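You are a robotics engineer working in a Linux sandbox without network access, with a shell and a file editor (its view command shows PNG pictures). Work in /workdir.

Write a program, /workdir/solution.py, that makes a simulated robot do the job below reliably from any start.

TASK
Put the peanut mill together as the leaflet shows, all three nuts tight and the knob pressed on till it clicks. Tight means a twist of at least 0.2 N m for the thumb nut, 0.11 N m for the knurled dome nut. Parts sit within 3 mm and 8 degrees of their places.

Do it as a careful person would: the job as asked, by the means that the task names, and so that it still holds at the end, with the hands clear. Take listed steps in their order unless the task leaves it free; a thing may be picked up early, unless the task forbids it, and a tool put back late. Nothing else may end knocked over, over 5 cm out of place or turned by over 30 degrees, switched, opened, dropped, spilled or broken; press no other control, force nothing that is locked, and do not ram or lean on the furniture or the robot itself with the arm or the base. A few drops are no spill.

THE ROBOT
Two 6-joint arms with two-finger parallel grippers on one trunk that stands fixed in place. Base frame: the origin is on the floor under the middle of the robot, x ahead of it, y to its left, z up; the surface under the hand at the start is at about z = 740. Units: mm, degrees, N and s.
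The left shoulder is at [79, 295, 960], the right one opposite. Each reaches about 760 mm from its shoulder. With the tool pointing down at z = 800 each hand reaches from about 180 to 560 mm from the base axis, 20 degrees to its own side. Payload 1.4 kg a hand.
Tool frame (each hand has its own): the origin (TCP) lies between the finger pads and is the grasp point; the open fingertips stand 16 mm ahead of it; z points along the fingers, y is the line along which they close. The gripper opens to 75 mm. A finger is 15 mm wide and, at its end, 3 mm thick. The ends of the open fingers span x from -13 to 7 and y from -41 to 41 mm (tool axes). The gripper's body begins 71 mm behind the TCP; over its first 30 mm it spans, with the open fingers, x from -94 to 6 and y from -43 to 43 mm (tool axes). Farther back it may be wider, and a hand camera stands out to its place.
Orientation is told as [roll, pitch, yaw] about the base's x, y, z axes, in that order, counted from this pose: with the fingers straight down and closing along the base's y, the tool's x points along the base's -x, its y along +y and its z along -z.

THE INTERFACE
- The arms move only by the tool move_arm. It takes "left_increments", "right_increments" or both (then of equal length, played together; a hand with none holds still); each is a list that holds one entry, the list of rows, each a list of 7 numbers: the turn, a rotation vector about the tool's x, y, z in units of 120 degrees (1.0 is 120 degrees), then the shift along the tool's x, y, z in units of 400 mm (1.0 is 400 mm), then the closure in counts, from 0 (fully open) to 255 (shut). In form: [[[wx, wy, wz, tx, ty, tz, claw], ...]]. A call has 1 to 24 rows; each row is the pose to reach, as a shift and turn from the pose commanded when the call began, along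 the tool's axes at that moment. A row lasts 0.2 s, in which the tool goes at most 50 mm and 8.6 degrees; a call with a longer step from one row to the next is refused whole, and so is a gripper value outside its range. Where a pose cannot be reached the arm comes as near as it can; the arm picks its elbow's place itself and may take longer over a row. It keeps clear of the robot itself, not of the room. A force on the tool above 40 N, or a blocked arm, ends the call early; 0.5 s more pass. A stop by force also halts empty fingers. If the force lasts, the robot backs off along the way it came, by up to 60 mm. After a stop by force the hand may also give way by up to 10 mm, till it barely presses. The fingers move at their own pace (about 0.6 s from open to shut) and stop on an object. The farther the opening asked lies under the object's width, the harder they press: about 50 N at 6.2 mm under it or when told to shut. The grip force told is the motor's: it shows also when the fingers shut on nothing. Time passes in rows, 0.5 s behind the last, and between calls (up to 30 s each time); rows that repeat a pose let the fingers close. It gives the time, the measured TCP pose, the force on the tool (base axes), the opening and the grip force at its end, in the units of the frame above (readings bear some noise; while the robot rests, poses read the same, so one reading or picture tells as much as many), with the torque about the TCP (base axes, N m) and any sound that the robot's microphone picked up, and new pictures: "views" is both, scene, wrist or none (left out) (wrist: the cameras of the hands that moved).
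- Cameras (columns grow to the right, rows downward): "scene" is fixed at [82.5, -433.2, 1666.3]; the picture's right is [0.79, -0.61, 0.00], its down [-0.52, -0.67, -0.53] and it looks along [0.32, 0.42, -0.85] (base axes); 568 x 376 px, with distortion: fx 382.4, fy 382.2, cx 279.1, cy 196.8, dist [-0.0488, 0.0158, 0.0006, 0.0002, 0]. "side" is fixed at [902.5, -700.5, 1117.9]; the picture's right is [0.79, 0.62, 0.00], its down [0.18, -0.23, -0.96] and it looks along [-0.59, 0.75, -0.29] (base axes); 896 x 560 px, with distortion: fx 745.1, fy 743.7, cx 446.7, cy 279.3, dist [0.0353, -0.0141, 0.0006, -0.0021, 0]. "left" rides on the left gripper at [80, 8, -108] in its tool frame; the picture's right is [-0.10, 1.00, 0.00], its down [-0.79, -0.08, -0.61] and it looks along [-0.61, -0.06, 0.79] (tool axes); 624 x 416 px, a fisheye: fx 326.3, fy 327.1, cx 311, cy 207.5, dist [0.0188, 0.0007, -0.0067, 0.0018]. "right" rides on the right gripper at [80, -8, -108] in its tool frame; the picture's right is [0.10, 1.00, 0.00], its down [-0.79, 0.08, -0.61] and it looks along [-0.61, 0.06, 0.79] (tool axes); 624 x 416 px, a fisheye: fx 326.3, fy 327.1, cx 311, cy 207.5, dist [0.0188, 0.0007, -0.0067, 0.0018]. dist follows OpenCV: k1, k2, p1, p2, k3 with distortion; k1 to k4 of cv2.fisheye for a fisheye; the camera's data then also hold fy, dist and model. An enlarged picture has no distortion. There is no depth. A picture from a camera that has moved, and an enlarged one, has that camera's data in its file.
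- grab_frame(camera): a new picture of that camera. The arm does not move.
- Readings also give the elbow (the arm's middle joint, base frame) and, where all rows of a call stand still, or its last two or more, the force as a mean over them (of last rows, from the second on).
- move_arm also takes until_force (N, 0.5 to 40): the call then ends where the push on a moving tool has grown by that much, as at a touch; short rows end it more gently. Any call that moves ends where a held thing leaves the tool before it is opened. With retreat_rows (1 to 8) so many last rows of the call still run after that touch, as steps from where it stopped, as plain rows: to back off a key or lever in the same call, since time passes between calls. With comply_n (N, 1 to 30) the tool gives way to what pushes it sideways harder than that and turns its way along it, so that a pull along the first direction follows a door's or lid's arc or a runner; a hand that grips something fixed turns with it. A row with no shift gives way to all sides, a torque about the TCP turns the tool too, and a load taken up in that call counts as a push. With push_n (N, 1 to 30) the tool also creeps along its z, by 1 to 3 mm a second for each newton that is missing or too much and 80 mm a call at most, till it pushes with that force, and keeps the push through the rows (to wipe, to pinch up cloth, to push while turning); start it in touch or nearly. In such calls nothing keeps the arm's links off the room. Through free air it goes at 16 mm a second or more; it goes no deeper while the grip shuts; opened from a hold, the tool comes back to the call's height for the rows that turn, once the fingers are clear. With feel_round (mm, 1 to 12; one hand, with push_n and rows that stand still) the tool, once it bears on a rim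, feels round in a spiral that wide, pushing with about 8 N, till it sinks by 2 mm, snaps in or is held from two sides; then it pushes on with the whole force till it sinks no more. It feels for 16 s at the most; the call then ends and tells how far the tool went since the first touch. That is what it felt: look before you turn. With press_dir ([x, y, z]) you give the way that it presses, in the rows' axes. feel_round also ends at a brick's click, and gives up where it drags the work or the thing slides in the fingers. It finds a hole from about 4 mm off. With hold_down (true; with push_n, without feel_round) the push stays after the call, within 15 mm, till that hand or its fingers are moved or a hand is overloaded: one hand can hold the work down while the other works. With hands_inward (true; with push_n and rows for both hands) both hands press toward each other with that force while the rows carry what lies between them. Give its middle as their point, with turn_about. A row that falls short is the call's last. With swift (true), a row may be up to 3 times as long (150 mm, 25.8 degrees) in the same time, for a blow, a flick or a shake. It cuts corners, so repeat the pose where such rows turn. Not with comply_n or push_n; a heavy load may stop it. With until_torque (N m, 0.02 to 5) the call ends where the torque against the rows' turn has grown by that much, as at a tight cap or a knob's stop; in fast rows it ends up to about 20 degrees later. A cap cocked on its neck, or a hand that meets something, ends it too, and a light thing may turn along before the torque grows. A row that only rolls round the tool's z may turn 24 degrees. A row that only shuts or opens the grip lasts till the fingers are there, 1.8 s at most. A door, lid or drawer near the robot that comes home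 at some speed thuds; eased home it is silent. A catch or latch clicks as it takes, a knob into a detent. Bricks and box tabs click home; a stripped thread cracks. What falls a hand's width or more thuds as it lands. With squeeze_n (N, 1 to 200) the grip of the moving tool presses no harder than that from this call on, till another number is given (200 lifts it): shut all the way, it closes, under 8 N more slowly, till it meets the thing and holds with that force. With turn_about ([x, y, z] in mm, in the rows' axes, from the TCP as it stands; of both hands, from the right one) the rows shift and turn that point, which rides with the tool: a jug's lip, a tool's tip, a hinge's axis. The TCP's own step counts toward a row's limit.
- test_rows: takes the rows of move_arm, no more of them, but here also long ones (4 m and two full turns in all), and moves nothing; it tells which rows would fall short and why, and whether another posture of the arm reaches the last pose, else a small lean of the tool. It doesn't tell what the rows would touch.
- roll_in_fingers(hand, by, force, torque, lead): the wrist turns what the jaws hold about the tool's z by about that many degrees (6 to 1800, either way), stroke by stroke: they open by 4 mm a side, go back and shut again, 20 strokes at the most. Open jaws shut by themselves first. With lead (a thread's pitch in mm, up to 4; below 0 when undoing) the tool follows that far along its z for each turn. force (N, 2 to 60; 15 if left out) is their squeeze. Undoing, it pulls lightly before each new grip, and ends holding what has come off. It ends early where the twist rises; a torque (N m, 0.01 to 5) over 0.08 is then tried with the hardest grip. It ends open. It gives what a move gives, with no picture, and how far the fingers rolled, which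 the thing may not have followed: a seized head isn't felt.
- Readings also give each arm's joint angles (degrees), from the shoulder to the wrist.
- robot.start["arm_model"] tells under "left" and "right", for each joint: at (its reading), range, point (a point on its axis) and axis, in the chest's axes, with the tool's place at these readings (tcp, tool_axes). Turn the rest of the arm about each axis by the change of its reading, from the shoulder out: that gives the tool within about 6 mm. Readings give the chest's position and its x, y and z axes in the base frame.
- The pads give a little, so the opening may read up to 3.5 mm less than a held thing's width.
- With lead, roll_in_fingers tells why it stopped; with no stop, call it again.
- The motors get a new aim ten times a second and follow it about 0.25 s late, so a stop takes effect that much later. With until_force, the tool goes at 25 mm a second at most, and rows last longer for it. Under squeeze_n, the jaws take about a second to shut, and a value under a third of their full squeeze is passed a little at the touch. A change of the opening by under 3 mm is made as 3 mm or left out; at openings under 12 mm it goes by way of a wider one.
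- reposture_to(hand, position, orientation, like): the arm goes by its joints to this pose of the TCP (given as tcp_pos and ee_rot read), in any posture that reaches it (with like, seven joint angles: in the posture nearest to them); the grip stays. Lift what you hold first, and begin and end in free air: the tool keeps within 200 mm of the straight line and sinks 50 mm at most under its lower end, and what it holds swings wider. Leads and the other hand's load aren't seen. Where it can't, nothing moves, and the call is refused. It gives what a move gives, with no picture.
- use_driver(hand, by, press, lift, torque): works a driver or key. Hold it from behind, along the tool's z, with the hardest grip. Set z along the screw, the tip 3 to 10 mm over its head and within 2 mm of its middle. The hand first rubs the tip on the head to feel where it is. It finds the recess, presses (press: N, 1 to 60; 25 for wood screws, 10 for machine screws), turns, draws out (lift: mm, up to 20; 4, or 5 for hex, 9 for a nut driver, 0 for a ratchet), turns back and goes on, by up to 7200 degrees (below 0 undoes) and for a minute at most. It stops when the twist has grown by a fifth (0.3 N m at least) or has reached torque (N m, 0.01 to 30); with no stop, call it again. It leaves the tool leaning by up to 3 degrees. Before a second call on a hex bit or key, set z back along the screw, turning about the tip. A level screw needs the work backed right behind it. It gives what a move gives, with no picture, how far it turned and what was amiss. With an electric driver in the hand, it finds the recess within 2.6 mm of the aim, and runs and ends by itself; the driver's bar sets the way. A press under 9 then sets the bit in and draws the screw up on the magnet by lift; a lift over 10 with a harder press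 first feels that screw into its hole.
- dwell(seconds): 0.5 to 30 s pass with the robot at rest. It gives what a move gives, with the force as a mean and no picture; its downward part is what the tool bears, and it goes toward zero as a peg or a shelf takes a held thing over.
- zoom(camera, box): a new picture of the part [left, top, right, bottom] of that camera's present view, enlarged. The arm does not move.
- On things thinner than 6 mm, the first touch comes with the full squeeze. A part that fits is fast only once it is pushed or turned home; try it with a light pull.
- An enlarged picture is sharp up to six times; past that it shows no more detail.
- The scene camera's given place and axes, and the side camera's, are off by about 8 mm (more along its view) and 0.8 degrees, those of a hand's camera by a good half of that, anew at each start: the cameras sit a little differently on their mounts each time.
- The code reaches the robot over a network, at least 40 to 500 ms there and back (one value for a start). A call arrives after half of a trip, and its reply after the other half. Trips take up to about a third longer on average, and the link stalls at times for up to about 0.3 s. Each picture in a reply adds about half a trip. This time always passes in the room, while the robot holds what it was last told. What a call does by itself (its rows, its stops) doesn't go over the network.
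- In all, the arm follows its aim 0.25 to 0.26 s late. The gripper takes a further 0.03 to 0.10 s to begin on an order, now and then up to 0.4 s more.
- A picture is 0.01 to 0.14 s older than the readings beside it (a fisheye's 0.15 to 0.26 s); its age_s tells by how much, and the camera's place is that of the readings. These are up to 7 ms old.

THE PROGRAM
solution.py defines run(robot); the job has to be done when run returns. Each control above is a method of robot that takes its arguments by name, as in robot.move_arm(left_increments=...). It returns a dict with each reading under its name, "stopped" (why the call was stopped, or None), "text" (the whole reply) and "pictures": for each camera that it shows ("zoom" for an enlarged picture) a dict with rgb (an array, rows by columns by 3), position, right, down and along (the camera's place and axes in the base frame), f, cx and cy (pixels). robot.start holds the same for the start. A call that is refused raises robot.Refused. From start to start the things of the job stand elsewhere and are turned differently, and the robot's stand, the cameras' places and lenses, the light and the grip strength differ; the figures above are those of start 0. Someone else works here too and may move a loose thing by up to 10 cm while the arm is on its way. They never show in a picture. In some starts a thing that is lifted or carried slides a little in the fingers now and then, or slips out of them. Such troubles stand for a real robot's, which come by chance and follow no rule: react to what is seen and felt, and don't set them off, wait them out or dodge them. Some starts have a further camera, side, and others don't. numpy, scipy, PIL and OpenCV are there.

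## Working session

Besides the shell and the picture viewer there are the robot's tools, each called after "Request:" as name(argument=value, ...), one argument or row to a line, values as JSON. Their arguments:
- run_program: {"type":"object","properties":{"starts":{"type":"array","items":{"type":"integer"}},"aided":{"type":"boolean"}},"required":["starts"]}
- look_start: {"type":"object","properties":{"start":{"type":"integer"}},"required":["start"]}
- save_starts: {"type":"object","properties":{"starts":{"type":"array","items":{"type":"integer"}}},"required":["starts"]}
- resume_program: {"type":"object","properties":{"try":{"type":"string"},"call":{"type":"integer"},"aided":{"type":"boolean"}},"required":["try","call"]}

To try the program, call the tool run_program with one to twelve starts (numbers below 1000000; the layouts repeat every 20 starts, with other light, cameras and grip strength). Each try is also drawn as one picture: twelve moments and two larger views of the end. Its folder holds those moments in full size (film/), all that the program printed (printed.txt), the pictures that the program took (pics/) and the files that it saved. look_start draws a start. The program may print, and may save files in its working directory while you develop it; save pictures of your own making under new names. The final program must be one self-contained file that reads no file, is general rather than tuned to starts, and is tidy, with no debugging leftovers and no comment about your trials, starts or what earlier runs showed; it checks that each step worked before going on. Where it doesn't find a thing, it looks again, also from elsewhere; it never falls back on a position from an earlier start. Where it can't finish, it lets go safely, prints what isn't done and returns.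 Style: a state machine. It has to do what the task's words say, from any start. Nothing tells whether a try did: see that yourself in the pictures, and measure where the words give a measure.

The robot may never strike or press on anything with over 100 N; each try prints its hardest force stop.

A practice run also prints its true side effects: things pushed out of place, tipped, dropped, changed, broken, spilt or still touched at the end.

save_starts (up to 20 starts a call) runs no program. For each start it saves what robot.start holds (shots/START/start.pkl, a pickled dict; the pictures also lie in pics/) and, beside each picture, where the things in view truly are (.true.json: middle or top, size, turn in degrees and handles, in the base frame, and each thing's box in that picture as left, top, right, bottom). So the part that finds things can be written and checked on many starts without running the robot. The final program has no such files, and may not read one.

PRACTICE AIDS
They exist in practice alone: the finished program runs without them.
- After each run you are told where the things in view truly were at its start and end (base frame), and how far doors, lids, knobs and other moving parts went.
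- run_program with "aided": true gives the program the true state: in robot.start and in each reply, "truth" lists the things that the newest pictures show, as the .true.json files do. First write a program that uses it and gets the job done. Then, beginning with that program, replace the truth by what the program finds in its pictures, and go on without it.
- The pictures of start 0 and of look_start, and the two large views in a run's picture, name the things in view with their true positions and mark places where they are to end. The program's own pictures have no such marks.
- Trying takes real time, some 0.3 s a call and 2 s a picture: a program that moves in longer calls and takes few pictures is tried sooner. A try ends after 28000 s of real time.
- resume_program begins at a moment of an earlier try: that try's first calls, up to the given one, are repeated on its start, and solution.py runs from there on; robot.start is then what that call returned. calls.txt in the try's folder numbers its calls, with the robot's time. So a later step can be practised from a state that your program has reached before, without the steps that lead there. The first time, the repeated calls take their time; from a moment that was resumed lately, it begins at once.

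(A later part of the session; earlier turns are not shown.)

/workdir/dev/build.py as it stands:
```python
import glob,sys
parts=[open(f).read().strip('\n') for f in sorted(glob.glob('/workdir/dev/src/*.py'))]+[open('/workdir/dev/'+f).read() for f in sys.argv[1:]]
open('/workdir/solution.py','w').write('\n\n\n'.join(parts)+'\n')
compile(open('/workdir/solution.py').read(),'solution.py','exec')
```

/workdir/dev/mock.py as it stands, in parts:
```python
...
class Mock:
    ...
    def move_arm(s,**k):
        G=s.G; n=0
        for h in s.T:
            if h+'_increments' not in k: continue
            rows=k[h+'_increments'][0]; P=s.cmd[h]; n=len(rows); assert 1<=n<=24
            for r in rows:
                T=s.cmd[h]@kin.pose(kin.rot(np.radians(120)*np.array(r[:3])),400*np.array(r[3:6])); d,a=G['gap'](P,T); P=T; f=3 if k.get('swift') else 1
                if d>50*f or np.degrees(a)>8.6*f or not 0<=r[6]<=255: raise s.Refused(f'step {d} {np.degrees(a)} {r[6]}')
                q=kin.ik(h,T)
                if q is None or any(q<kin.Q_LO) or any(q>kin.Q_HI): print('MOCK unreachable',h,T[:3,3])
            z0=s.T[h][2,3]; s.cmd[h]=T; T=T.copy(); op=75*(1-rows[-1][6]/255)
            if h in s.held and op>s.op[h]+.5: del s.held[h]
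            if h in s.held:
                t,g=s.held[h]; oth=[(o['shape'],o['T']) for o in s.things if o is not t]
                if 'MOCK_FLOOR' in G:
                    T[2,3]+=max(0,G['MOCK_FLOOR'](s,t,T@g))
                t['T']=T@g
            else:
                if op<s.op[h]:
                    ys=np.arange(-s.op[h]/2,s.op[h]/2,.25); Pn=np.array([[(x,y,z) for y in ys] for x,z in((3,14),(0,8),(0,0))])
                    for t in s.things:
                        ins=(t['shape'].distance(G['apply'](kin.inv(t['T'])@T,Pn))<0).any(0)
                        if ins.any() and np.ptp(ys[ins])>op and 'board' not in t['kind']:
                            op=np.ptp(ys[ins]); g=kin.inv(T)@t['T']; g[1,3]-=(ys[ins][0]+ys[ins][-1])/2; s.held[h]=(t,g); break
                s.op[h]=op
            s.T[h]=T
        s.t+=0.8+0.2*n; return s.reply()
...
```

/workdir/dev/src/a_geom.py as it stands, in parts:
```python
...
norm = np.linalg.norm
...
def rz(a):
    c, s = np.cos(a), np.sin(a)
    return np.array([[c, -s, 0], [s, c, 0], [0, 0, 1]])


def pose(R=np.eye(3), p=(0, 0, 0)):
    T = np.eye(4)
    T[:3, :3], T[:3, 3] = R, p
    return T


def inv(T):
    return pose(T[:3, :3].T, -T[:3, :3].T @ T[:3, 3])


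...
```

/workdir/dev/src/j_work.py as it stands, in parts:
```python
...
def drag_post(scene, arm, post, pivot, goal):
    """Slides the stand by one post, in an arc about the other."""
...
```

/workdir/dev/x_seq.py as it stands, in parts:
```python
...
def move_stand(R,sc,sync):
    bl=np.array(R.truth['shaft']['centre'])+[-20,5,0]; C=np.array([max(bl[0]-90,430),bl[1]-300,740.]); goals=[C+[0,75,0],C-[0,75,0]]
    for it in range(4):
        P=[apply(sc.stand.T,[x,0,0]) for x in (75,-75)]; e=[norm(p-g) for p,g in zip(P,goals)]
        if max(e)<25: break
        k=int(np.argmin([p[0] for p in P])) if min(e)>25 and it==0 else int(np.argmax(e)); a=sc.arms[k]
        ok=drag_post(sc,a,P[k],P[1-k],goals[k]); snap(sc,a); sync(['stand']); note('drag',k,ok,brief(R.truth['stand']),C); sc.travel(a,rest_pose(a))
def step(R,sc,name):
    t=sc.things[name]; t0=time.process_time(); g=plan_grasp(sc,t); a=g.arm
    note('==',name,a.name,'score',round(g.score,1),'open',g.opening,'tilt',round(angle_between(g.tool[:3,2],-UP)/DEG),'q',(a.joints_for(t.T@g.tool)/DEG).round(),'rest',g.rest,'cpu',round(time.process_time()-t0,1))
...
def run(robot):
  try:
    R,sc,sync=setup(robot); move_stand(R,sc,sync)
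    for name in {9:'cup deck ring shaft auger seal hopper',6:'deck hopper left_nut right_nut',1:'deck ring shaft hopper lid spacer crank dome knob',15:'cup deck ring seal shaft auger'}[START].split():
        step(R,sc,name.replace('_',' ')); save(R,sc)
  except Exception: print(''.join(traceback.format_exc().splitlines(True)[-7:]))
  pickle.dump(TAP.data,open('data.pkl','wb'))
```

```bash
cd /workdir/dev && cat >> x_common.py <<'E'
if MOCK:
    def adjust(*a): pass
    def agreement(m,f=None): return 0.9
    def search(views,shape,poses,*a): return [(1,poses[len(poses)//2])]
E
python3 - <<'E'
s=open('x_seq.py').read()
s=s.replace("ok=drag_post(sc,a,P[k],P[1-k],goals[k]); ","ok=drag_post(sc,a,P[k],P[1-k],goals[k])\n        if MOCK: [t for t in R.r.things if t['kind']=='stand'][0]['T']=pose(rz(1.5),C)\n        ")
open('x_seq.py','w').write(s)
s=open('mock.py').read()
s=s.replace("            if h in s.held and op>s.op[h]+.5: del s.held[h]\n","""            if h in s.held and (op<s.op[h]-.5 if s.held[h][0]['kind']=='deck' else op>s.op[h]+.5): del s.held[h]; s.op[h]=op
            for t in s.things:
                if t['kind']=='deck' and h not in s.held and s.op[h]<34<op and np.linalg.norm((T-t['T'])[:3,3])<35: s.held[h]=(t,kin.inv(T)@t['T']); s.op[h]=34
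""").replace("((3,14),(0,8),(0,0))","((4,12.5),(1,10.5),(0,8),(-2,3))").replace("op=np.ptp(ys[ins]); g=","op=op if t['kind']=='seal' else np.ptp(ys[ins]); g=")
open('mock.py','w').write(s)
E
python3 build.py x_common.py x_seq.py && python3 mock.py 1 9 6 15 2>&1 | cut -c1-200 | tail -50; grep -h '==' /tmp/mock/start{1,9,6}/notes.log | cut -c1-220
```

```text
deck 44 72.0 lift -0.0 True [430, 75, 820] yaw -94.1 tilt 0 z [808, 0]
ring 70 114.2 lift 1.5 True [430, 75, 829.5] yaw -169.1 tilt 0 z [819.5, 0]
shaft 99 160.8 lift 0.0 True [430, 75, 868.5] yaw -139.1 tilt 0 z [808, 0]
hopper 129 210.4 lift 0.5 True [430, 75, 857.8] yaw -94.1 tilt 0 z [832.5, 0]
lid 161 263.6 lift -0.5 True [430, 75, 887.5] yaw -109.1 tilt 0 z [875.5, 0]
spacer 191 312.0 lift 2.5 True [430, 75, 905] yaw -124.1 tilt 0 z [902.5, 0]
crank 220 359.4 lift 0.5 True [459.7, 89.5, 916.8] yaw 25.9 tilt 0 z [905.5, 0]
dome 247 404.8 lift 6.5 True [430, 75, 931.1] yaw 145.9 tilt 0 z [923.5, 0]
knob 274 450.4 lift 4.0 True [491.4, 104.8, 931.3] yaw -4.1 tilt 0 z [914, 0]
mock 1 sim 452 pics 84 cpu 36
cup 40 62.6 lift -1.8 True [470, -25, 775.2] yaw 10.9 tilt 15 z [748.2, 0]
deck 70 114.2 lift -0.0 True [470, -25, 820] yaw -94.1 tilt 0 z [808, 0]
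ring 97 157.2 lift 1.5 True [470, -25, 829.5] yaw 115.9 tilt 0 z [819.5, 0]
shaft 126 203.4 lift 0.0 True [470, -25, 868.5] yaw -124.1 tilt 0 z [808, 0]
auger 162 266.2 lift 0.0 True [470, -25, 853] yaw -64.1 tilt 0 z [838, 0]
seal 187 310.2 lift 10.5 True [470, -25, 840.5] yaw -154.1 tilt 0 z [838.5, 0]
hopper 217 363.8 lift 0.5 True [470, -25, 857.8] yaw -94.1 tilt 0 z [832.5, 0]
mock 9 sim 365 pics 66 cpu 19
deck 43 69.0 lift -0.0 True [430, -25, 820] yaw -94.1 tilt 0 z [808, 0]
hopper 72 117.4 lift 0.5 True [430, -25, 857.8] yaw 85.9 tilt 0 z [832.5, 0]
left nut 98 158.2 lift 9.6 True [435.4, 49.8, 854.1] yaw 115.9 tilt 0 z [846.6, 0]
right nut 125 199.4 lift 9.6 True [424.6, -99.8, 854.1] yaw -79.1 tilt 0 z [846.6, 0]
mock 6 sim 201 pics 39 cpu 16
cup 39 62.6 lift -1.8 True [470, 25, 775.2] yaw -169.1 tilt 0 z [748.2, 0]
deck 69 113.4 lift -0.0 True [470, 25, 820] yaw -94.1 tilt 0 z [808, 0]
ring 95 155.8 lift 1.5 True [470, 25, 829.5] yaw 145.9 tilt 0 z [819.5, 0]
seal 119 195.8 lift 10.5 True [470, 25, 840.5] yaw -154.1 tilt 0 z [838.5, 0]
shaft 148 242.0 lift 0.0 True [470, 25, 868.5] yaw -124.1 tilt 0 z [808, 0]
auger 184 305.8 lift 0.0 True [470, 25, 853] yaw 25.9 tilt 0 z [838, 0]
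mock 15 sim 307 pics 57 cpu 15
# 14 == deck left score 10.6 open 18 tilt 35 q [11. 54. 77. 17. 14. 21.] rest 0.0 cpu 1.5
# 44 == ring left score 10.7 open 56 tilt 35 q [  2.  30. 122.  -5. -14. -21.] rest 1.5 cpu 2.8
# 70 == shaft left score 10.9 open 24 tilt 35 q [  7.  31. 105.  10.  -4.  -6.] rest 0.0 cpu 1.4
# 99 == hopper right score 10.4 open 75.0 tilt 40 q [  2.  52.  78.  18. -26. -35.] rest 0.0 cpu 2.6
# 129 == lid right score 10.9 open 38 tilt 35 q [ 14.  33. 118.  -5.  -2.  -3.] rest 0.0 cpu 1.7
# 161 == spacer right score 10.4 open 36 tilt 35 q [  6.  28. 124.  14. -32. -65.] rest 3 cpu 1.9
# 191 == crank right score 9.8 open 37.8 tilt 35 q [-11.  24. 132.   9. -32. -63.] rest 0.0 cpu 1.2
# 220 == dome right score 8.6 open 40.4 tilt 35 q [-11.  55.  80.  10.   3.   4.] rest 6 cpu 1.3
# 247 == knob right score 10.3 open 43.3 tilt 50 q [-10.  41. 116. -26.  -8.  -7.] rest 4 cpu 1.8
# 14 == cup left score 10.7 open 68 tilt 35 q [11. 46. 93.  6. -2. -3.] rest 0.0 cpu 1.0
# 40 == deck left score 10.3 open 18 tilt 35 q [-1. 63. 58. 24.  8. 12.] rest 0.0 cpu 0.5
# 70 == ring left score 10.7 open 56 tilt 30 q [ -8.  32. 117.   1.   1.   2.] rest 1.5 cpu 0.9
# 97 == shaft left score 10.9 open 24 tilt 35 q [-4. 40. 90. 15. -2. -3.] rest 0.0 cpu 1.4
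# 126 == auger left score 10.4 open 36.4 tilt 35 q [ -3.  28. 125.   7.  29.  54.] rest 0.0 cpu 2.0
# 162 == seal left score 10.7 open 70.3 tilt 35 q [  1.  31. 122.  -4. -16. -25.] rest 12 cpu 1.0
# 187 == hopper right score 9.1 open 75.0 tilt 50 q [-10.  64.  61.  10. -25. -23.] rest 0.0 cpu 0.6
# 14 == deck left score 10.5 open 18 tilt 35 q [-1. 51. 82. 13.  8. 12.] rest 0.0 cpu 1.2
# 43 == hopper right score 9.8 open 75.0 tilt 40 q [-11.  59.  66.  23. -25. -34.] rest 0.0 cpu 1.7
# 72 == left nut left score 10.8 open 43 tilt 35 q [-10.  33. 119.  -3. -18. -27.] rest 9.6 cpu 3.8
# 98 == right nut right score 9.6 open 43 tilt 20 q [  8.  28. 123.  10.  -3.  -7.] rest 9.6 cpu 1.6
```

```bash
cd /workdir/dev && sed -i "s/{9:'cup deck/{9:'deck/" x_seq.py && python3 build.py x_common.py x_seq.py
```

```text
(no output)
```

Request:
run_program(
  starts=[9,6,1,15],
  aided=true,
)

```text
start 9: the program ran to its end; ended at 611 s after 371 calls; force stops 0; side effects: none; picture: runs/013_start9/film.png
truly, at the start (base frame, mm): mill stand middle [573.0, -28.0, 798.0], turned 46.0 degrees; catch cup middle [572.0, 402.0, 772.0], turned 44.0 degrees; mill deck middle [660.0, 275.0, 761.0], turned -90.0 degrees; burr ring middle [478.0, 241.0, 759.0], turned 140.0 degrees; burr shaft middle [580.0, 270.0, 809.0], turned -90.0 degrees; feed auger middle [424.0, 225.0, 764.0], turned -92.0 degrees; seal ring middle [475.0, 337.0, 760.0], turned -90.0 degrees; mill hopper middle [690.0, -350.0, 774.0], turned -51.0 degrees; hopper lid middle [565.0, -265.0, 761.0], turned -90.0 degrees; crank spacer middle [455.0, -305.0, 760.0], turned -90.0 degrees; mill crank middle [479.0, -374.0, 760.0], turned 173.0 degrees; thumb nut middle [523.0, 187.0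, 756.0], turned -179.0 degrees; thumb nut middle [560.0, -205.0, 750.0], turned -87.0 degrees; knurled dome nut middle [517.0, -494.0, 749.0], turned -101.0 degrees; crank knob middle [575.0, -340.0, 768.0], turned -90.0 degrees; crank board middle [560.0, -325.0, 749.0], turned -90.0 degrees
truly, at the end (base frame, mm): mill stand middle [471.0, -8.0, 798.0], turned 86.0 degrees; catch cup middle [572.0, 402.0, 772.0], turned 44.0 degrees; mill deck middle [470.0, -7.0, 822.0], turned -94.0 degrees; burr ring middle [471.0, -8.0, 830.0], turned 88.0 degrees; burr shaft middle [470.0, -8.0, 870.0], turned -124.0 degrees; feed auger middle [470.0, -7.0, 853.0], turned -167.0 degrees; seal ring middle [470.0, -8.0, 832.0], turned -93.0 degrees; mill hopper middle [472.0, -8.0, 860.0], turned -94.0 degrees; hopper lid middle [565.0, -265.0, 761.0], turned -90.0 degrees; crank spacer middle [455.0, -305.0, 760.0], turned -90.0 degrees; mill crank middle [479.0, -374.0, 760.0], turned 173.0 degrees; thumb nut middle [523.0, 187.0, 756.0], turned -179.0 degrees; thumb nut middle [560.0, -205.0, 750.0], turned -87.0 degrees; knurled dome nut middle [517.0, -494.0, 749.0], turned -101.0 degrees; crank knob middle [575.0, -340.0, 768.0], turned -90.0 degrees; burr board middle [560.0, 275.0, 749.0], turned -90.0 degrees
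deck 107 183.1 lift 1.3 True [471, -7, 822] yaw -94 tilt 0 z [810, 834]
ring 184 296.7 lift 0.8 True [470, -7, 830] yaw 88 tilt 0 z [820, 840]
shaft 256 406.5 lift 0.8 True [470, -7, 870] yaw -123 tilt 0 z [810, 931]
auger 297 481.1 lift -2.3 True [470, -7, 853] yaw -167 tilt 0 z [838, 868]
seal 328 536.1 lift 10.1 True [470, -7, 837] yaw -92 tilt 12 z [828, 846]
hopper 371 609.5 lift 1.8 True [472, -8, 860] yaw -94 tilt 0 z [834, 885]

start 6: the program ran to its end; ended at 379 s after 230 calls; force stops 0; side effects: none; picture: runs/013_start6/film.png
truly, at the start (base frame, mm): mill stand middle [478.0, -16.0, 798.0], turned -19.0 degrees; catch cup middle [605.0, 452.0, 767.0], turned 5.0 degrees; mill deck middle [610.0, 275.0, 761.0], turned -90.0 degrees; burr ring middle [525.0, 203.0, 759.0], turned -90.0 degrees; burr shaft middle [530.0, 270.0, 809.0], turned -90.0 degrees; feed auger middle [459.0, 169.0, 764.0], turned 172.0 degrees; seal ring middle [425.0, 337.0, 760.0], turned -90.0 degrees; mill hopper middle [638.0, -362.0, 774.0], turned 120.0 degrees; hopper lid middle [487.0, -278.0, 761.0], turned 127.0 degrees; crank spacer middle [405.0, -305.0, 760.0], turned -90.0 degrees; mill crank middle [436.0, -415.0, 760.0], turned 127.0 degrees; thumb nut middle [484.0, 259.0, 756.0], turned 172.0 degrees; thumb nut middle [415.0, -250.0, 756.0], turned -90.0 degrees; knurled dome nut middle [528.0, -414.0, 758.0], turned -116.0 degrees; crank knob middle [596.0, -486.0, 759.0], turned -167.0 degrees; crank board middle [510.0, -325.0, 749.0], turned -90.0 degrees
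truly, at the end (base frame, mm): mill stand middle [413.0, -40.0, 798.0], turned -76.0 degrees; catch cup middle [605.0, 452.0, 767.0], turned 5.0 degrees; mill deck middle [413.0, -40.0, 822.0], turned -75.0 degrees; burr ring middle [525.0, 203.0, 759.0], turned -90.0 degrees; burr shaft middle [530.0, 270.0, 809.0], turned -90.0 degrees; feed auger middle [459.0, 169.0, 764.0], turned 172.0 degrees; seal ring middle [425.0, 337.0, 760.0], turned -90.0 degrees; mill hopper middle [413.0, -40.0, 860.0], turned 104.0 degrees; hopper lid middle [487.0, -278.0, 761.0], turned 127.0 degrees; crank spacer middle [405.0, -305.0, 760.0], turned -90.0 degrees; mill crank middle [436.0, -415.0, 760.0], turned 127.0 degrees; thumb nut middle [394.0, 32.0, 855.0], turned 135.0 degrees; thumb nut middle [432.0, -113.0, 855.0], turned -75.0 degrees; knurled dome nut middle [528.0, -414.0, 758.0], turned -116.0 degrees; crank knob middle [596.0, -486.0, 759.0], turned -167.0 degrees; crank board middle [510.0, -325.0, 749.0], turned -90.0 degrees
deck 100 182.5 lift 1.0 True [413, -40, 822] yaw -75 tilt 0 z [810, 834]
hopper 135 241.0 lift 1.5 True [413, -40, 860] yaw 104 tilt 0 z [834, 885]
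left nut 183 311.3 lift 12.0 True [394, 32, 855] yaw 135 tilt 0 z [848, 863]
right nut 230 377.8 lift 9.8 True [432, -113, 855] yaw -75 tilt 0 z [848, 863]

start 1: the program ran to its end; ended at 375 s after 258 calls; force stops 1, the hardest at 40 N; side effects: pm right is still touched; pm spacer is still touched; picture: runs/013_start1/film.png
truly, at the start (base frame, mm): mill stand middle [482.0, 93.0, 798.0], turned -134.0 degrees; catch cup middle [508.0, 520.0, 767.0], turned -15.0 degrees; mill deck middle [610.0, 375.0, 761.0], turned -90.0 degrees; burr ring middle [478.0, 342.0, 759.0], turned -108.0 degrees; burr shaft middle [530.0, 370.0, 809.0], turned -90.0 degrees; feed auger middle [405.0, 315.0, 764.0], turned 28.0 degrees; seal ring middle [425.0, 437.0, 760.0], turned -90.0 degrees; mill hopper middle [607.0, -225.0, 774.0], turned -90.0 degrees; hopper lid middle [488.0, -186.0, 761.0], turned -132.0 degrees; crank spacer middle [405.0, -205.0, 760.0], turned -90.0 degrees; mill crank middle [418.0, -283.0, 760.0], turned 41.0 degrees; thumb nut middle [487.0, 276.0, 756.0], turned 169.0 degrees; thumb nut middle [376.0, -136.0, 756.0], turned 78.0 degrees; knurled dome nut middle [607.0, -409.0, 749.0], turned 89.0 degrees; crank knob middle [558.0, -368.0, 759.0], turned -44.0 degrees; burr board middle [510.0, 375.0, 749.0], turned -90.0 degrees
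truly, at the end (base frame, mm): mill stand middle [431.0, 81.0, 798.0], turned -96.0 degrees; catch cup middle [508.0, 520.0, 767.0], turned -15.0 degrees; mill deck middle [431.0, 81.0, 822.0], turned -96.0 degrees; burr ring middle [432.0, 81.0, 830.0], turned 175.0 degrees; burr shaft middle [431.0, 81.0, 870.0], turned -126.0 degrees; feed auger middle [405.0, 315.0, 764.0], turned 29.0 degrees; seal ring middle [425.0, 437.0, 760.0], turned -90.0 degrees; mill hopper middle [431.0, 81.0, 860.0], turned -95.0 degrees; hopper lid middle [431.0, 82.0, 891.0], turned -96.0 degrees; crank spacer middle [406.0, -204.0, 763.0], turned -98.0 degrees; mill crank middle [418.0, -283.0, 760.0], turned 41.0 degrees; thumb nut middle [487.0, 276.0, 756.0], turned 169.0 degrees; thumb nut middle [376.0, -137.0, 756.0], turned 78.0 degrees; knurled dome nut middle [607.0, -409.0, 749.0], turned 89.0 degrees; crank knob middle [558.0, -368.0, 759.0], turned -44.0 degrees; crank board middle [511.0, -225.0, 749.0], turned -90.0 degrees
deck 88 127.4 lift 1.1 True [431, 82, 822] yaw -96 tilt 0 z [810, 834]
ring 139 194.3 lift 1.4 True [432, 81, 830] yaw 175 tilt 0 z [820, 840]
shaft 171 242.9 lift 1.3 True [431, 81, 870] yaw -126 tilt 0 z [810, 931]
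hopper 209 298.3 lift 1.8 True [431, 81, 860] yaw -95 tilt 0 z [834, 885]
lid 246 354.6 lift 1.1 True [431, 82, 891] yaw -96 tilt 0 z [879, 903]
    self.play([self.command] * 2, squeeze_n=squeeze)
    ~~~~~~~~~^^^^^^^^^^^^^^^^^^^^^^^^^^^^^^^^^^^^^^^
  File "solution.py", line 1514, in logged
    r=f(*a,**k); g(r,*a,**k); return r
  File "solution.py", line 761, in play
    raise Trouble(f"the {self.name} arm stopped: {stop}")
<run_path>.Trouble: the right arm stopped: stopped in row 1 (right hand): the force on the tool passed its limit at 40 N (the readings are from after the stop); the commanded pose is now the measured one

start 15: the program ran to its end; ended at 526 s after 309 calls; force stops 0; side effects: none; picture: runs/013_start15/film.png
truly, at the start (base frame, mm): mill stand middle [566.0, 26.0, 798.0], turned 178.0 degrees; catch cup middle [426.0, 479.0, 767.0], turned -117.0 degrees; mill deck middle [660.0, 325.0, 761.0], turned -90.0 degrees; burr ring middle [525.0, 279.0, 759.0], turned 179.0 degrees; burr shaft middle [580.0, 320.0, 809.0], turned -90.0 degrees; feed auger middle [445.0, 297.0, 764.0], turned 8.0 degrees; seal ring middle [475.0, 387.0, 760.0], turned -90.0 degrees; mill hopper middle [675.0, -301.0, 774.0], turned -98.0 degrees; hopper lid middle [465.0, -168.0, 761.0], turned -81.0 degrees; crank spacer middle [455.0, -255.0, 760.0], turned -90.0 degrees; mill crank middle [500.0, -321.0, 769.0], turned -90.0 degrees; thumb nut middle [428.0, 248.0, 756.0], turned -148.0 degrees; thumb nut middle [442.0, -371.0, 756.0], turned 31.0 degrees; knurled dome nut middle [651.0, -467.0, 749.0], turned -159.0 degrees; crank knob middle [595.0, -416.0, 759.0], turned -40.0 degrees; burr board middle [560.0, 325.0,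 749.0], turned -90.0 degrees
truly, at the end (base frame, mm): mill stand middle [468.0, 4.0, 798.0], turned 97.0 degrees; catch cup middle [468.0, 3.0, 778.0], turned 173.0 degrees; mill deck middle [468.0, 4.0, 822.0], turned -83.0 degrees; burr ring middle [468.0, 3.0, 830.0], turned 143.0 degrees; burr shaft middle [468.0, 3.0, 870.0], turned -128.0 degrees; feed auger middle [468.0, 3.0, 853.0], turned 12.0 degrees; seal ring middle [468.0, 4.0, 832.0], turned -140.0 degrees; mill hopper middle [675.0, -301.0, 774.0], turned -98.0 degrees; hopper lid middle [465.0, -168.0, 761.0], turned -81.0 degrees; crank spacer middle [455.0, -255.0, 760.0], turned -90.0 degrees; mill crank middle [500.0, -321.0, 769.0], turned -90.0 degrees; thumb nut middle [428.0, 248.0, 756.0], turned -148.0 degrees; thumb nut middle [442.0, -371.0, 756.0], turned 31.0 degrees; knurled dome nut middle [651.0, -467.0, 749.0], turned -159.0 degrees; crank knob middle [595.0, -416.0, 759.0], turned -40.0 degrees; crank board middle [560.0, -275.0, 749.0], turned -90.0 degrees
cup 61 114.0 lift 1.0 True [468, 3, 778] yaw 173 tilt 0 z [751, 805]
deck 114 208.2 lift 1.6 True [468, 4, 822] yaw -83 tilt 0 z [810, 834]
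ring 160 283.1 lift 1.7 True [467, 4, 830] yaw 142 tilt 0 z [820, 840]
seal 196 341.2 lift 12.7 True [468, 4, 837] yaw -139 tilt 12 z [828, 847]
shaft 271 452.6 lift 1.3 True [468, 4, 870] yaw -127 tilt 0 z [810, 931]
auger 309 524.7 lift -1.0 True [468, 3, 853] yaw 12 tilt 0 z [838, 868]
```

```bash
cd /workdir
sed -n 1,62p runs/013_start9/notes.log | cut -c3-175 | sed 's/gauge //; s/  */ /g; s/\[ /[/g; s/ yaw [-0-9]* tilt/ t/'
```

```text
14 drag 1 True [533, -50, 798] t 0 z [740, 856] [470. -25. 740.]
27 drag 0 True [471, -8, 798] t 0 z [740, 856] [470. -25. 740.]
28 == deck left score 10.6 open 18 tilt 35 q [-1. 61. 62. 20. 8. 14.] rest 0.0 cpu 0.9
31 close deck 0.91 [658.47 276.84 760.54] [660, 275, 761] t 0 z [749, 773]
43 sta.92 dec.90 bias [-0.4 0.2 -0.5] 0.4 rel [-2.25 -2.39 68.55] lean [1.57 -0.47] yaw -0.1 [469, -10, 890] t 2 z [876, 903]
49 sta.93 dec.93 bias [-1.1 0. -1.2] 0.4 rel [0.01 -1.02 48.85] lean [-0.16 -0.13] yaw -0.2 [471, -9, 870] t 0 z [858, 883]
56 sta.92 dec.93 bias [-1.4 0. -0.8] 0.4 rel [0.06 -0.41 52.03] lean [0.07 -0.1 ] yaw 0.0 [471, -8, 873] t 0 z [861, 886]
65 sta.93 dec.93 bias [-1.3 0.5 -1.1] 0.4 rel [-0.03 0.84 48.59] lean [2.33 -0.69] yaw -0.1 [472, -7, 870] t 3 z [856, 884]
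69 sta.93 dec.93 bias [-1. 0.9 -0.9] 0.4 rel [0.47 0.29 48.78] lean [0.39 -0.19] yaw 0.1 [472, -7, 870] t 1 z [858, 883]
85 sta.90 dec.94 bias [-1.4 0.5 -0.9] 0.4 rel [-0.78 -0.72 24.52] lean [1.74 -0.55] yaw 0.1 [471, -8, 846] t 2 z [832, 860]
91 sta.89 dec.93 bias [-1.4 0.6 -0.9] 0.4 rel [-0.16 0.13 22.15] lean [0.56 -0.1 ] yaw -0.1 [471, -7, 844] t 1 z [831, 856]
102 sta.84 dec.95 bias [-1.9 0.3 -0.1] 0.5 rel [-0.12 -0.25 1.26] lean [0.14 0.28] yaw -0.3 [471, -8, 823] t 1 z [810, 836]
107 sta.84 dec.91 bias [-1. 0.7 0.4] 0.3
107 == ring left score 10.8 open 56 tilt 35 q [-14. 30. 121. -4. -18. -26.] rest 1.5 cpu 0.9
111 close ring 1.0 [477.71 243.65 758.62] [478, 241, 759] t 0 z [749, 769]
121 sta.89 dec.90 rin.95 bias [-0.4 0.5 1. ] 0.4 rel [0.41 0.13 32.49] lean [0.12 -0.16] yaw 4.3 [471, -7, 862] t 0 z [852, 872]
127 sta.93 dec.98 rin.99 bias [-1.4 1. 1. ] 0.4 rel [0.07 -0.49 10.86] lean [0.09 0.29] yaw 4.2 [471, -8, 841] t 0 z [831, 851]
133 sta.92 dec.97 rin1.00 bias [-0.9 1.9 1.1] 0.4 rel [1.52 0.69 13.51] lean [0.06 -0.24] yaw 4.7 [472, -7, 844] t 0 z [833, 854]
138 sta.94 dec.97 rin.99 bias [-1.1 2.1 1.1] 0.4 rel [-0.04 -1.17 14.38] lean [-0.17 0.16] yaw 4.1 [470, -8, 844] t 0 z [834, 855]
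149 sta.93 dec.97 rin.99 bias [-1.2 2.2 1.1] 0.3 rel [0.93 -1.9 14.91] lean [-0.42 0.08] yaw 4.3 [471, -9, 845] t 1 z [835, 855]
152 sta.94 dec.97 rin1.00 bias [-1.7 1.8 1.1] 0.3 rel [-0.79 -1.8 12.32] lean [-0.09 0.39] yaw 4.2 [469, -9, 842] t 0 z [832, 853]
155 sta.93 dec.97 rin1.00 bias [-1.7 1.7 0.9] 0.3 rel [0.12 -0.58 12.32] lean [-0.15 0.38] yaw 4.2 [470, -8, 842] t 1 z [832, 853]
163 sta.92 dec.96 rin1.00 bias [-1.3 2.1 1.3] 0.3 rel [1.14 0.33 13.4 ] lean [0.09 -0.07] yaw 4.5 [471, -7, 844] t 0 z [833, 854]
169 sta.92 dec.97 rin1.00 bias [-1.4 2.2 1.3] 0.3 rel [0.06 -0.56 11.94] lean [-0.01 0.28] yaw 4.0 [470, -8, 842] t 0 z [832, 852]
179 sta.96 dec.98 rin1.00 bias [-0.9 2.2 0.7] 0.2 rel [0.23 0.03 0.76] lean [0.22 -0.13] yaw 4.3 [470, -7, 831] t 0 z [821, 841]
184 sta.91 dec.98 rin.99 bias [-0.7 2.3 0.7] 0.1
184 == shaft left score 11.0 open 24 tilt 35 q [-5. 38. 92. 12. -2. -1.] rest 0.0 cpu 1.1
188 close shaft 0.89 [578.03 273.7 809.23] [580, 270, 809] t 0 z [749, 870]
203 sta.90 dec.93 rin.89 sha.84 bias [-0.3 0.7 0.5] 0.4 rel [0.71 1.92 50.55] lean [0.25 -0.67] yaw -29.6 [472, -6, 921] t 0 z [860, 982]
211 sta.90 dec.95 rin.94 sha.92 bias [-0.7 0.9 0.6] 0.5 rel [0.2 -0.94 23.45] lean [-0.24 0.41] yaw -29.7 [470, -7, 894] t 1 z [834, 955]
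221 sta.90 dec.95 rin.94 sha.92 bias [-0.6 1.1 0.5] 0.5 rel [-0.42 -0.47 21.12] lean [0.28 -0.2 ] yaw -29.6 [470, -8, 892] t 1 z [831, 953]
230 sta.90 dec.95 rin.96 sha.91 bias [-0.9 1.2 0.5] 0.6 rel [-1.09 -0.35 13.09] lean [0.55 -0.37] yaw -29.7 [470, -8, 883] t 1 z [823, 944]
240 sta.90 dec.96 rin.96 sha.91 bias [-1. 1. 0.4] 0.5 rel [-0.29 -1.29 13.41] lean [0.26 0.06] yaw -29.8 [470, -8, 883] t 1 z [823, 944]
251 sta.89 dec.96 rin.95 sha.92 bias [-1. 1.1 0.7] 0.5 rel [0.44 0.03 0.76] lean [-0.62 0.51] yaw -29.7 [470, -7, 871] t 1 z [810, 932]
256 sta.89 dec.95 rin.93 sha.81 bias [-0.3 1.2 0.7] 0.5
256 == auger left score 10.5 open 36.4 tilt 35 q [-22. 28. 124. 9. -31. -57.] rest 0.0 cpu 1.9
260 close auger 0.96 [424.11 226.73 763.71] [424, 225, 764] t 0 z [749, 779]
271 sta.90 dec.92 rin.85 sha.79 aug.81 bias [-0.1 0.7 0.4] 0.4 rel [1.94 1.74 112.88] lean [-0.21 0.26] yaw -74.0 [472, -5, 969] t 1 z [954, 984]
276 sta.99 dec.80 sha.88 aug.96 bias [-0.4 1.3 0.6] 0.3 rel [0.15 0.64 94.57] lean [-0.33 0.1 ] yaw -74.4 [470, -6, 950] t 0 z [935, 965]
292 sta.91 dec.99 rin.98 sha.94 aug.96 bias [-0.1 1. 1.1] 0.2 rel [-0. -0.33 -2.32] lean [0.93 -0.71] yaw -74.9 [470, -8, 854] t 0 z [838, 869]
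297 sta.60 dec.98 rin.97 sha.97 aug.94 bias [-0.2 1.2 1.2] 0.2
297 == seal left score 10.7 open 70.3 tilt 35 q [10. 31. 120. -2. 22. 38.] rest 12 cpu 1.1
301 close seal 0.99 [474.28 338.59 759.52] [475, 337, 760] t 0 z [758, 762]
314 sta.92 dec.93 rin.88 sha.81 aug.76 sea.87 bias [-0.1 0. 1.3] 0.6 rel [-0.45 -0.26 122.84] lean [-0.59 -1.21] yaw 56.6 [470, -8, 954] t 0 z [952, 95
320 sta.92 dec.97 rin.96 sha1.00 aug.97 sea.93 bias [-0.7 0.3 1.2] 0.5 rel [-0.24 -1.37 13.64] lean [0.29 0.87] yaw 55.9 [470, -9, 846] t 1 z [843, 848]
323 sta.91 dec.98 rin.96 sha.95 aug.95 sea.94 bias [-0.5 0.8 1.3] 0.5 rel [-0.09 1.47 10.11] lean [0.39 0.25] yaw 56.1 [470, -7, 842] t 1 z [839, 845]
328 sta.94 dec.98 rin.92 sha.99 aug.96 sea.80 bias [-0.5 1.1 0.9] 0.5
328 == hopper right score 8.2 open 75.0 tilt 50 q [-9. 66. 57. 14. -23. -21.] rest 0.0 cpu 0.6
332 close hopper 0.94 [689.54 -349.3 773.88] [690, -350, 774] t 0 z [749, 800]
344 sta.92 dec.94 rin.91 sha.77 aug.79 sea.55 hop.90 bias [-0.3 -1.4 -0.4] 0.6 rel [-0.15 2.94 118.79] lean [0.97 -0.73] yaw 0.9 [471, -4, 977] t 1 z [9
352 sta.87 dec.96 rin.92 sha.73 aug.86 sea.62 hop.94 bias [-1.1 -0.5 -0.5] 0.6 rel [-0.93 0.7 28.05] lean [-0.2 -0.13] yaw -0.4 [470, -7, 886] t 0 z [861
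358 sta.88 dec.96 rin.91 sha.83 aug.83 sea.62 hop.94 bias [-1.3 -0.5 -0.7] 0.6 rel [0.61 0.7 25.95] lean [0.04 0.2 ] yaw 0.1 [472, -7, 884] t 0 z [858, 9
366 sta.88 dec.98 sha.90 sea.87 hop.93 bias [-1.2 -0.7 0. ] 0.6 rel [0.71 -0.11 1.8 ] lean [-0.12 -0.09] yaw 0.1 [472, -8, 860] t 0 z [834, 886]
371 sta.89 dec.96 sha.87 sea.87 hop.90 bias [-0.7 -1.8 -0.5] 0.5
```

```bash
cd /workdir; ls dev dev/src runs; wc -l dev/src/*.py dev/*.py
```

```text
dev:
__pycache__
build.py
cal
dims.py
exp.py
kin.py
lay.py
lib.py
mock.py
mont.py
src
t1.py
t10.py
t11.py
t12.py
t2.py
t3.py
t4.py
t5.py
t6.py
t7.py
t8.py
t9.py
x_common.py
x_phys.py
x_seq.py

dev/src:
a_geom.py
b_shapes.py
c_hand.py
c_parts.py
d_vision.py
e_arm.py
f_scene.py
g_look.py
h_plan.py
j_work.py

runs:
002_start1
003_start10
004_start13
005_start13
006_start13
007_start0
007_start10
007_start14
007_start2
007_start3
007_start7
008_start12
008_start16
008_start19
008_start5
008_start8
008_start9
009_start9
010_start1
010_start15
010_start6
010_start9
011_start1
011_start15
011_start6
011_start9
012_start1
012_start15
012_start6
012_start9
013_start1
013_start15
013_start6
013_start9
   107 dev/src/a_geom.py
   216 dev/src/b_shapes.py
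    46 dev/src/c_hand.py
    29 dev/src/c_parts.py
   231 dev/src/d_vision.py
   174 dev/src/e_arm.py
   131 dev/src/f_scene.py
   109 dev/src/g_look.py
   164 dev/src/h_plan.py
   234 dev/src/j_work.py
     4 dev/build.py
    20 dev/dims.py
    57 dev/exp.py
    38 dev/kin.py
    14 dev/lay.py
    21 dev/lib.py
    73 dev/mock.py
    10 dev/mont.py
    42 dev/t1.py
     8 dev/t10.py
    17 dev/t11.py
    10 dev/t12.py
    27 dev/t2.py
    12 dev/t3.py
    21 dev/t4.py
    40 dev/t5.py
    47 dev/t6.py
    33 dev/t7.py
    48 dev/t8.py
    26 dev/t9.py
    71 dev/x_common.py
   112 dev/x_phys.py
    40 dev/x_seq.py
  2232 total
```

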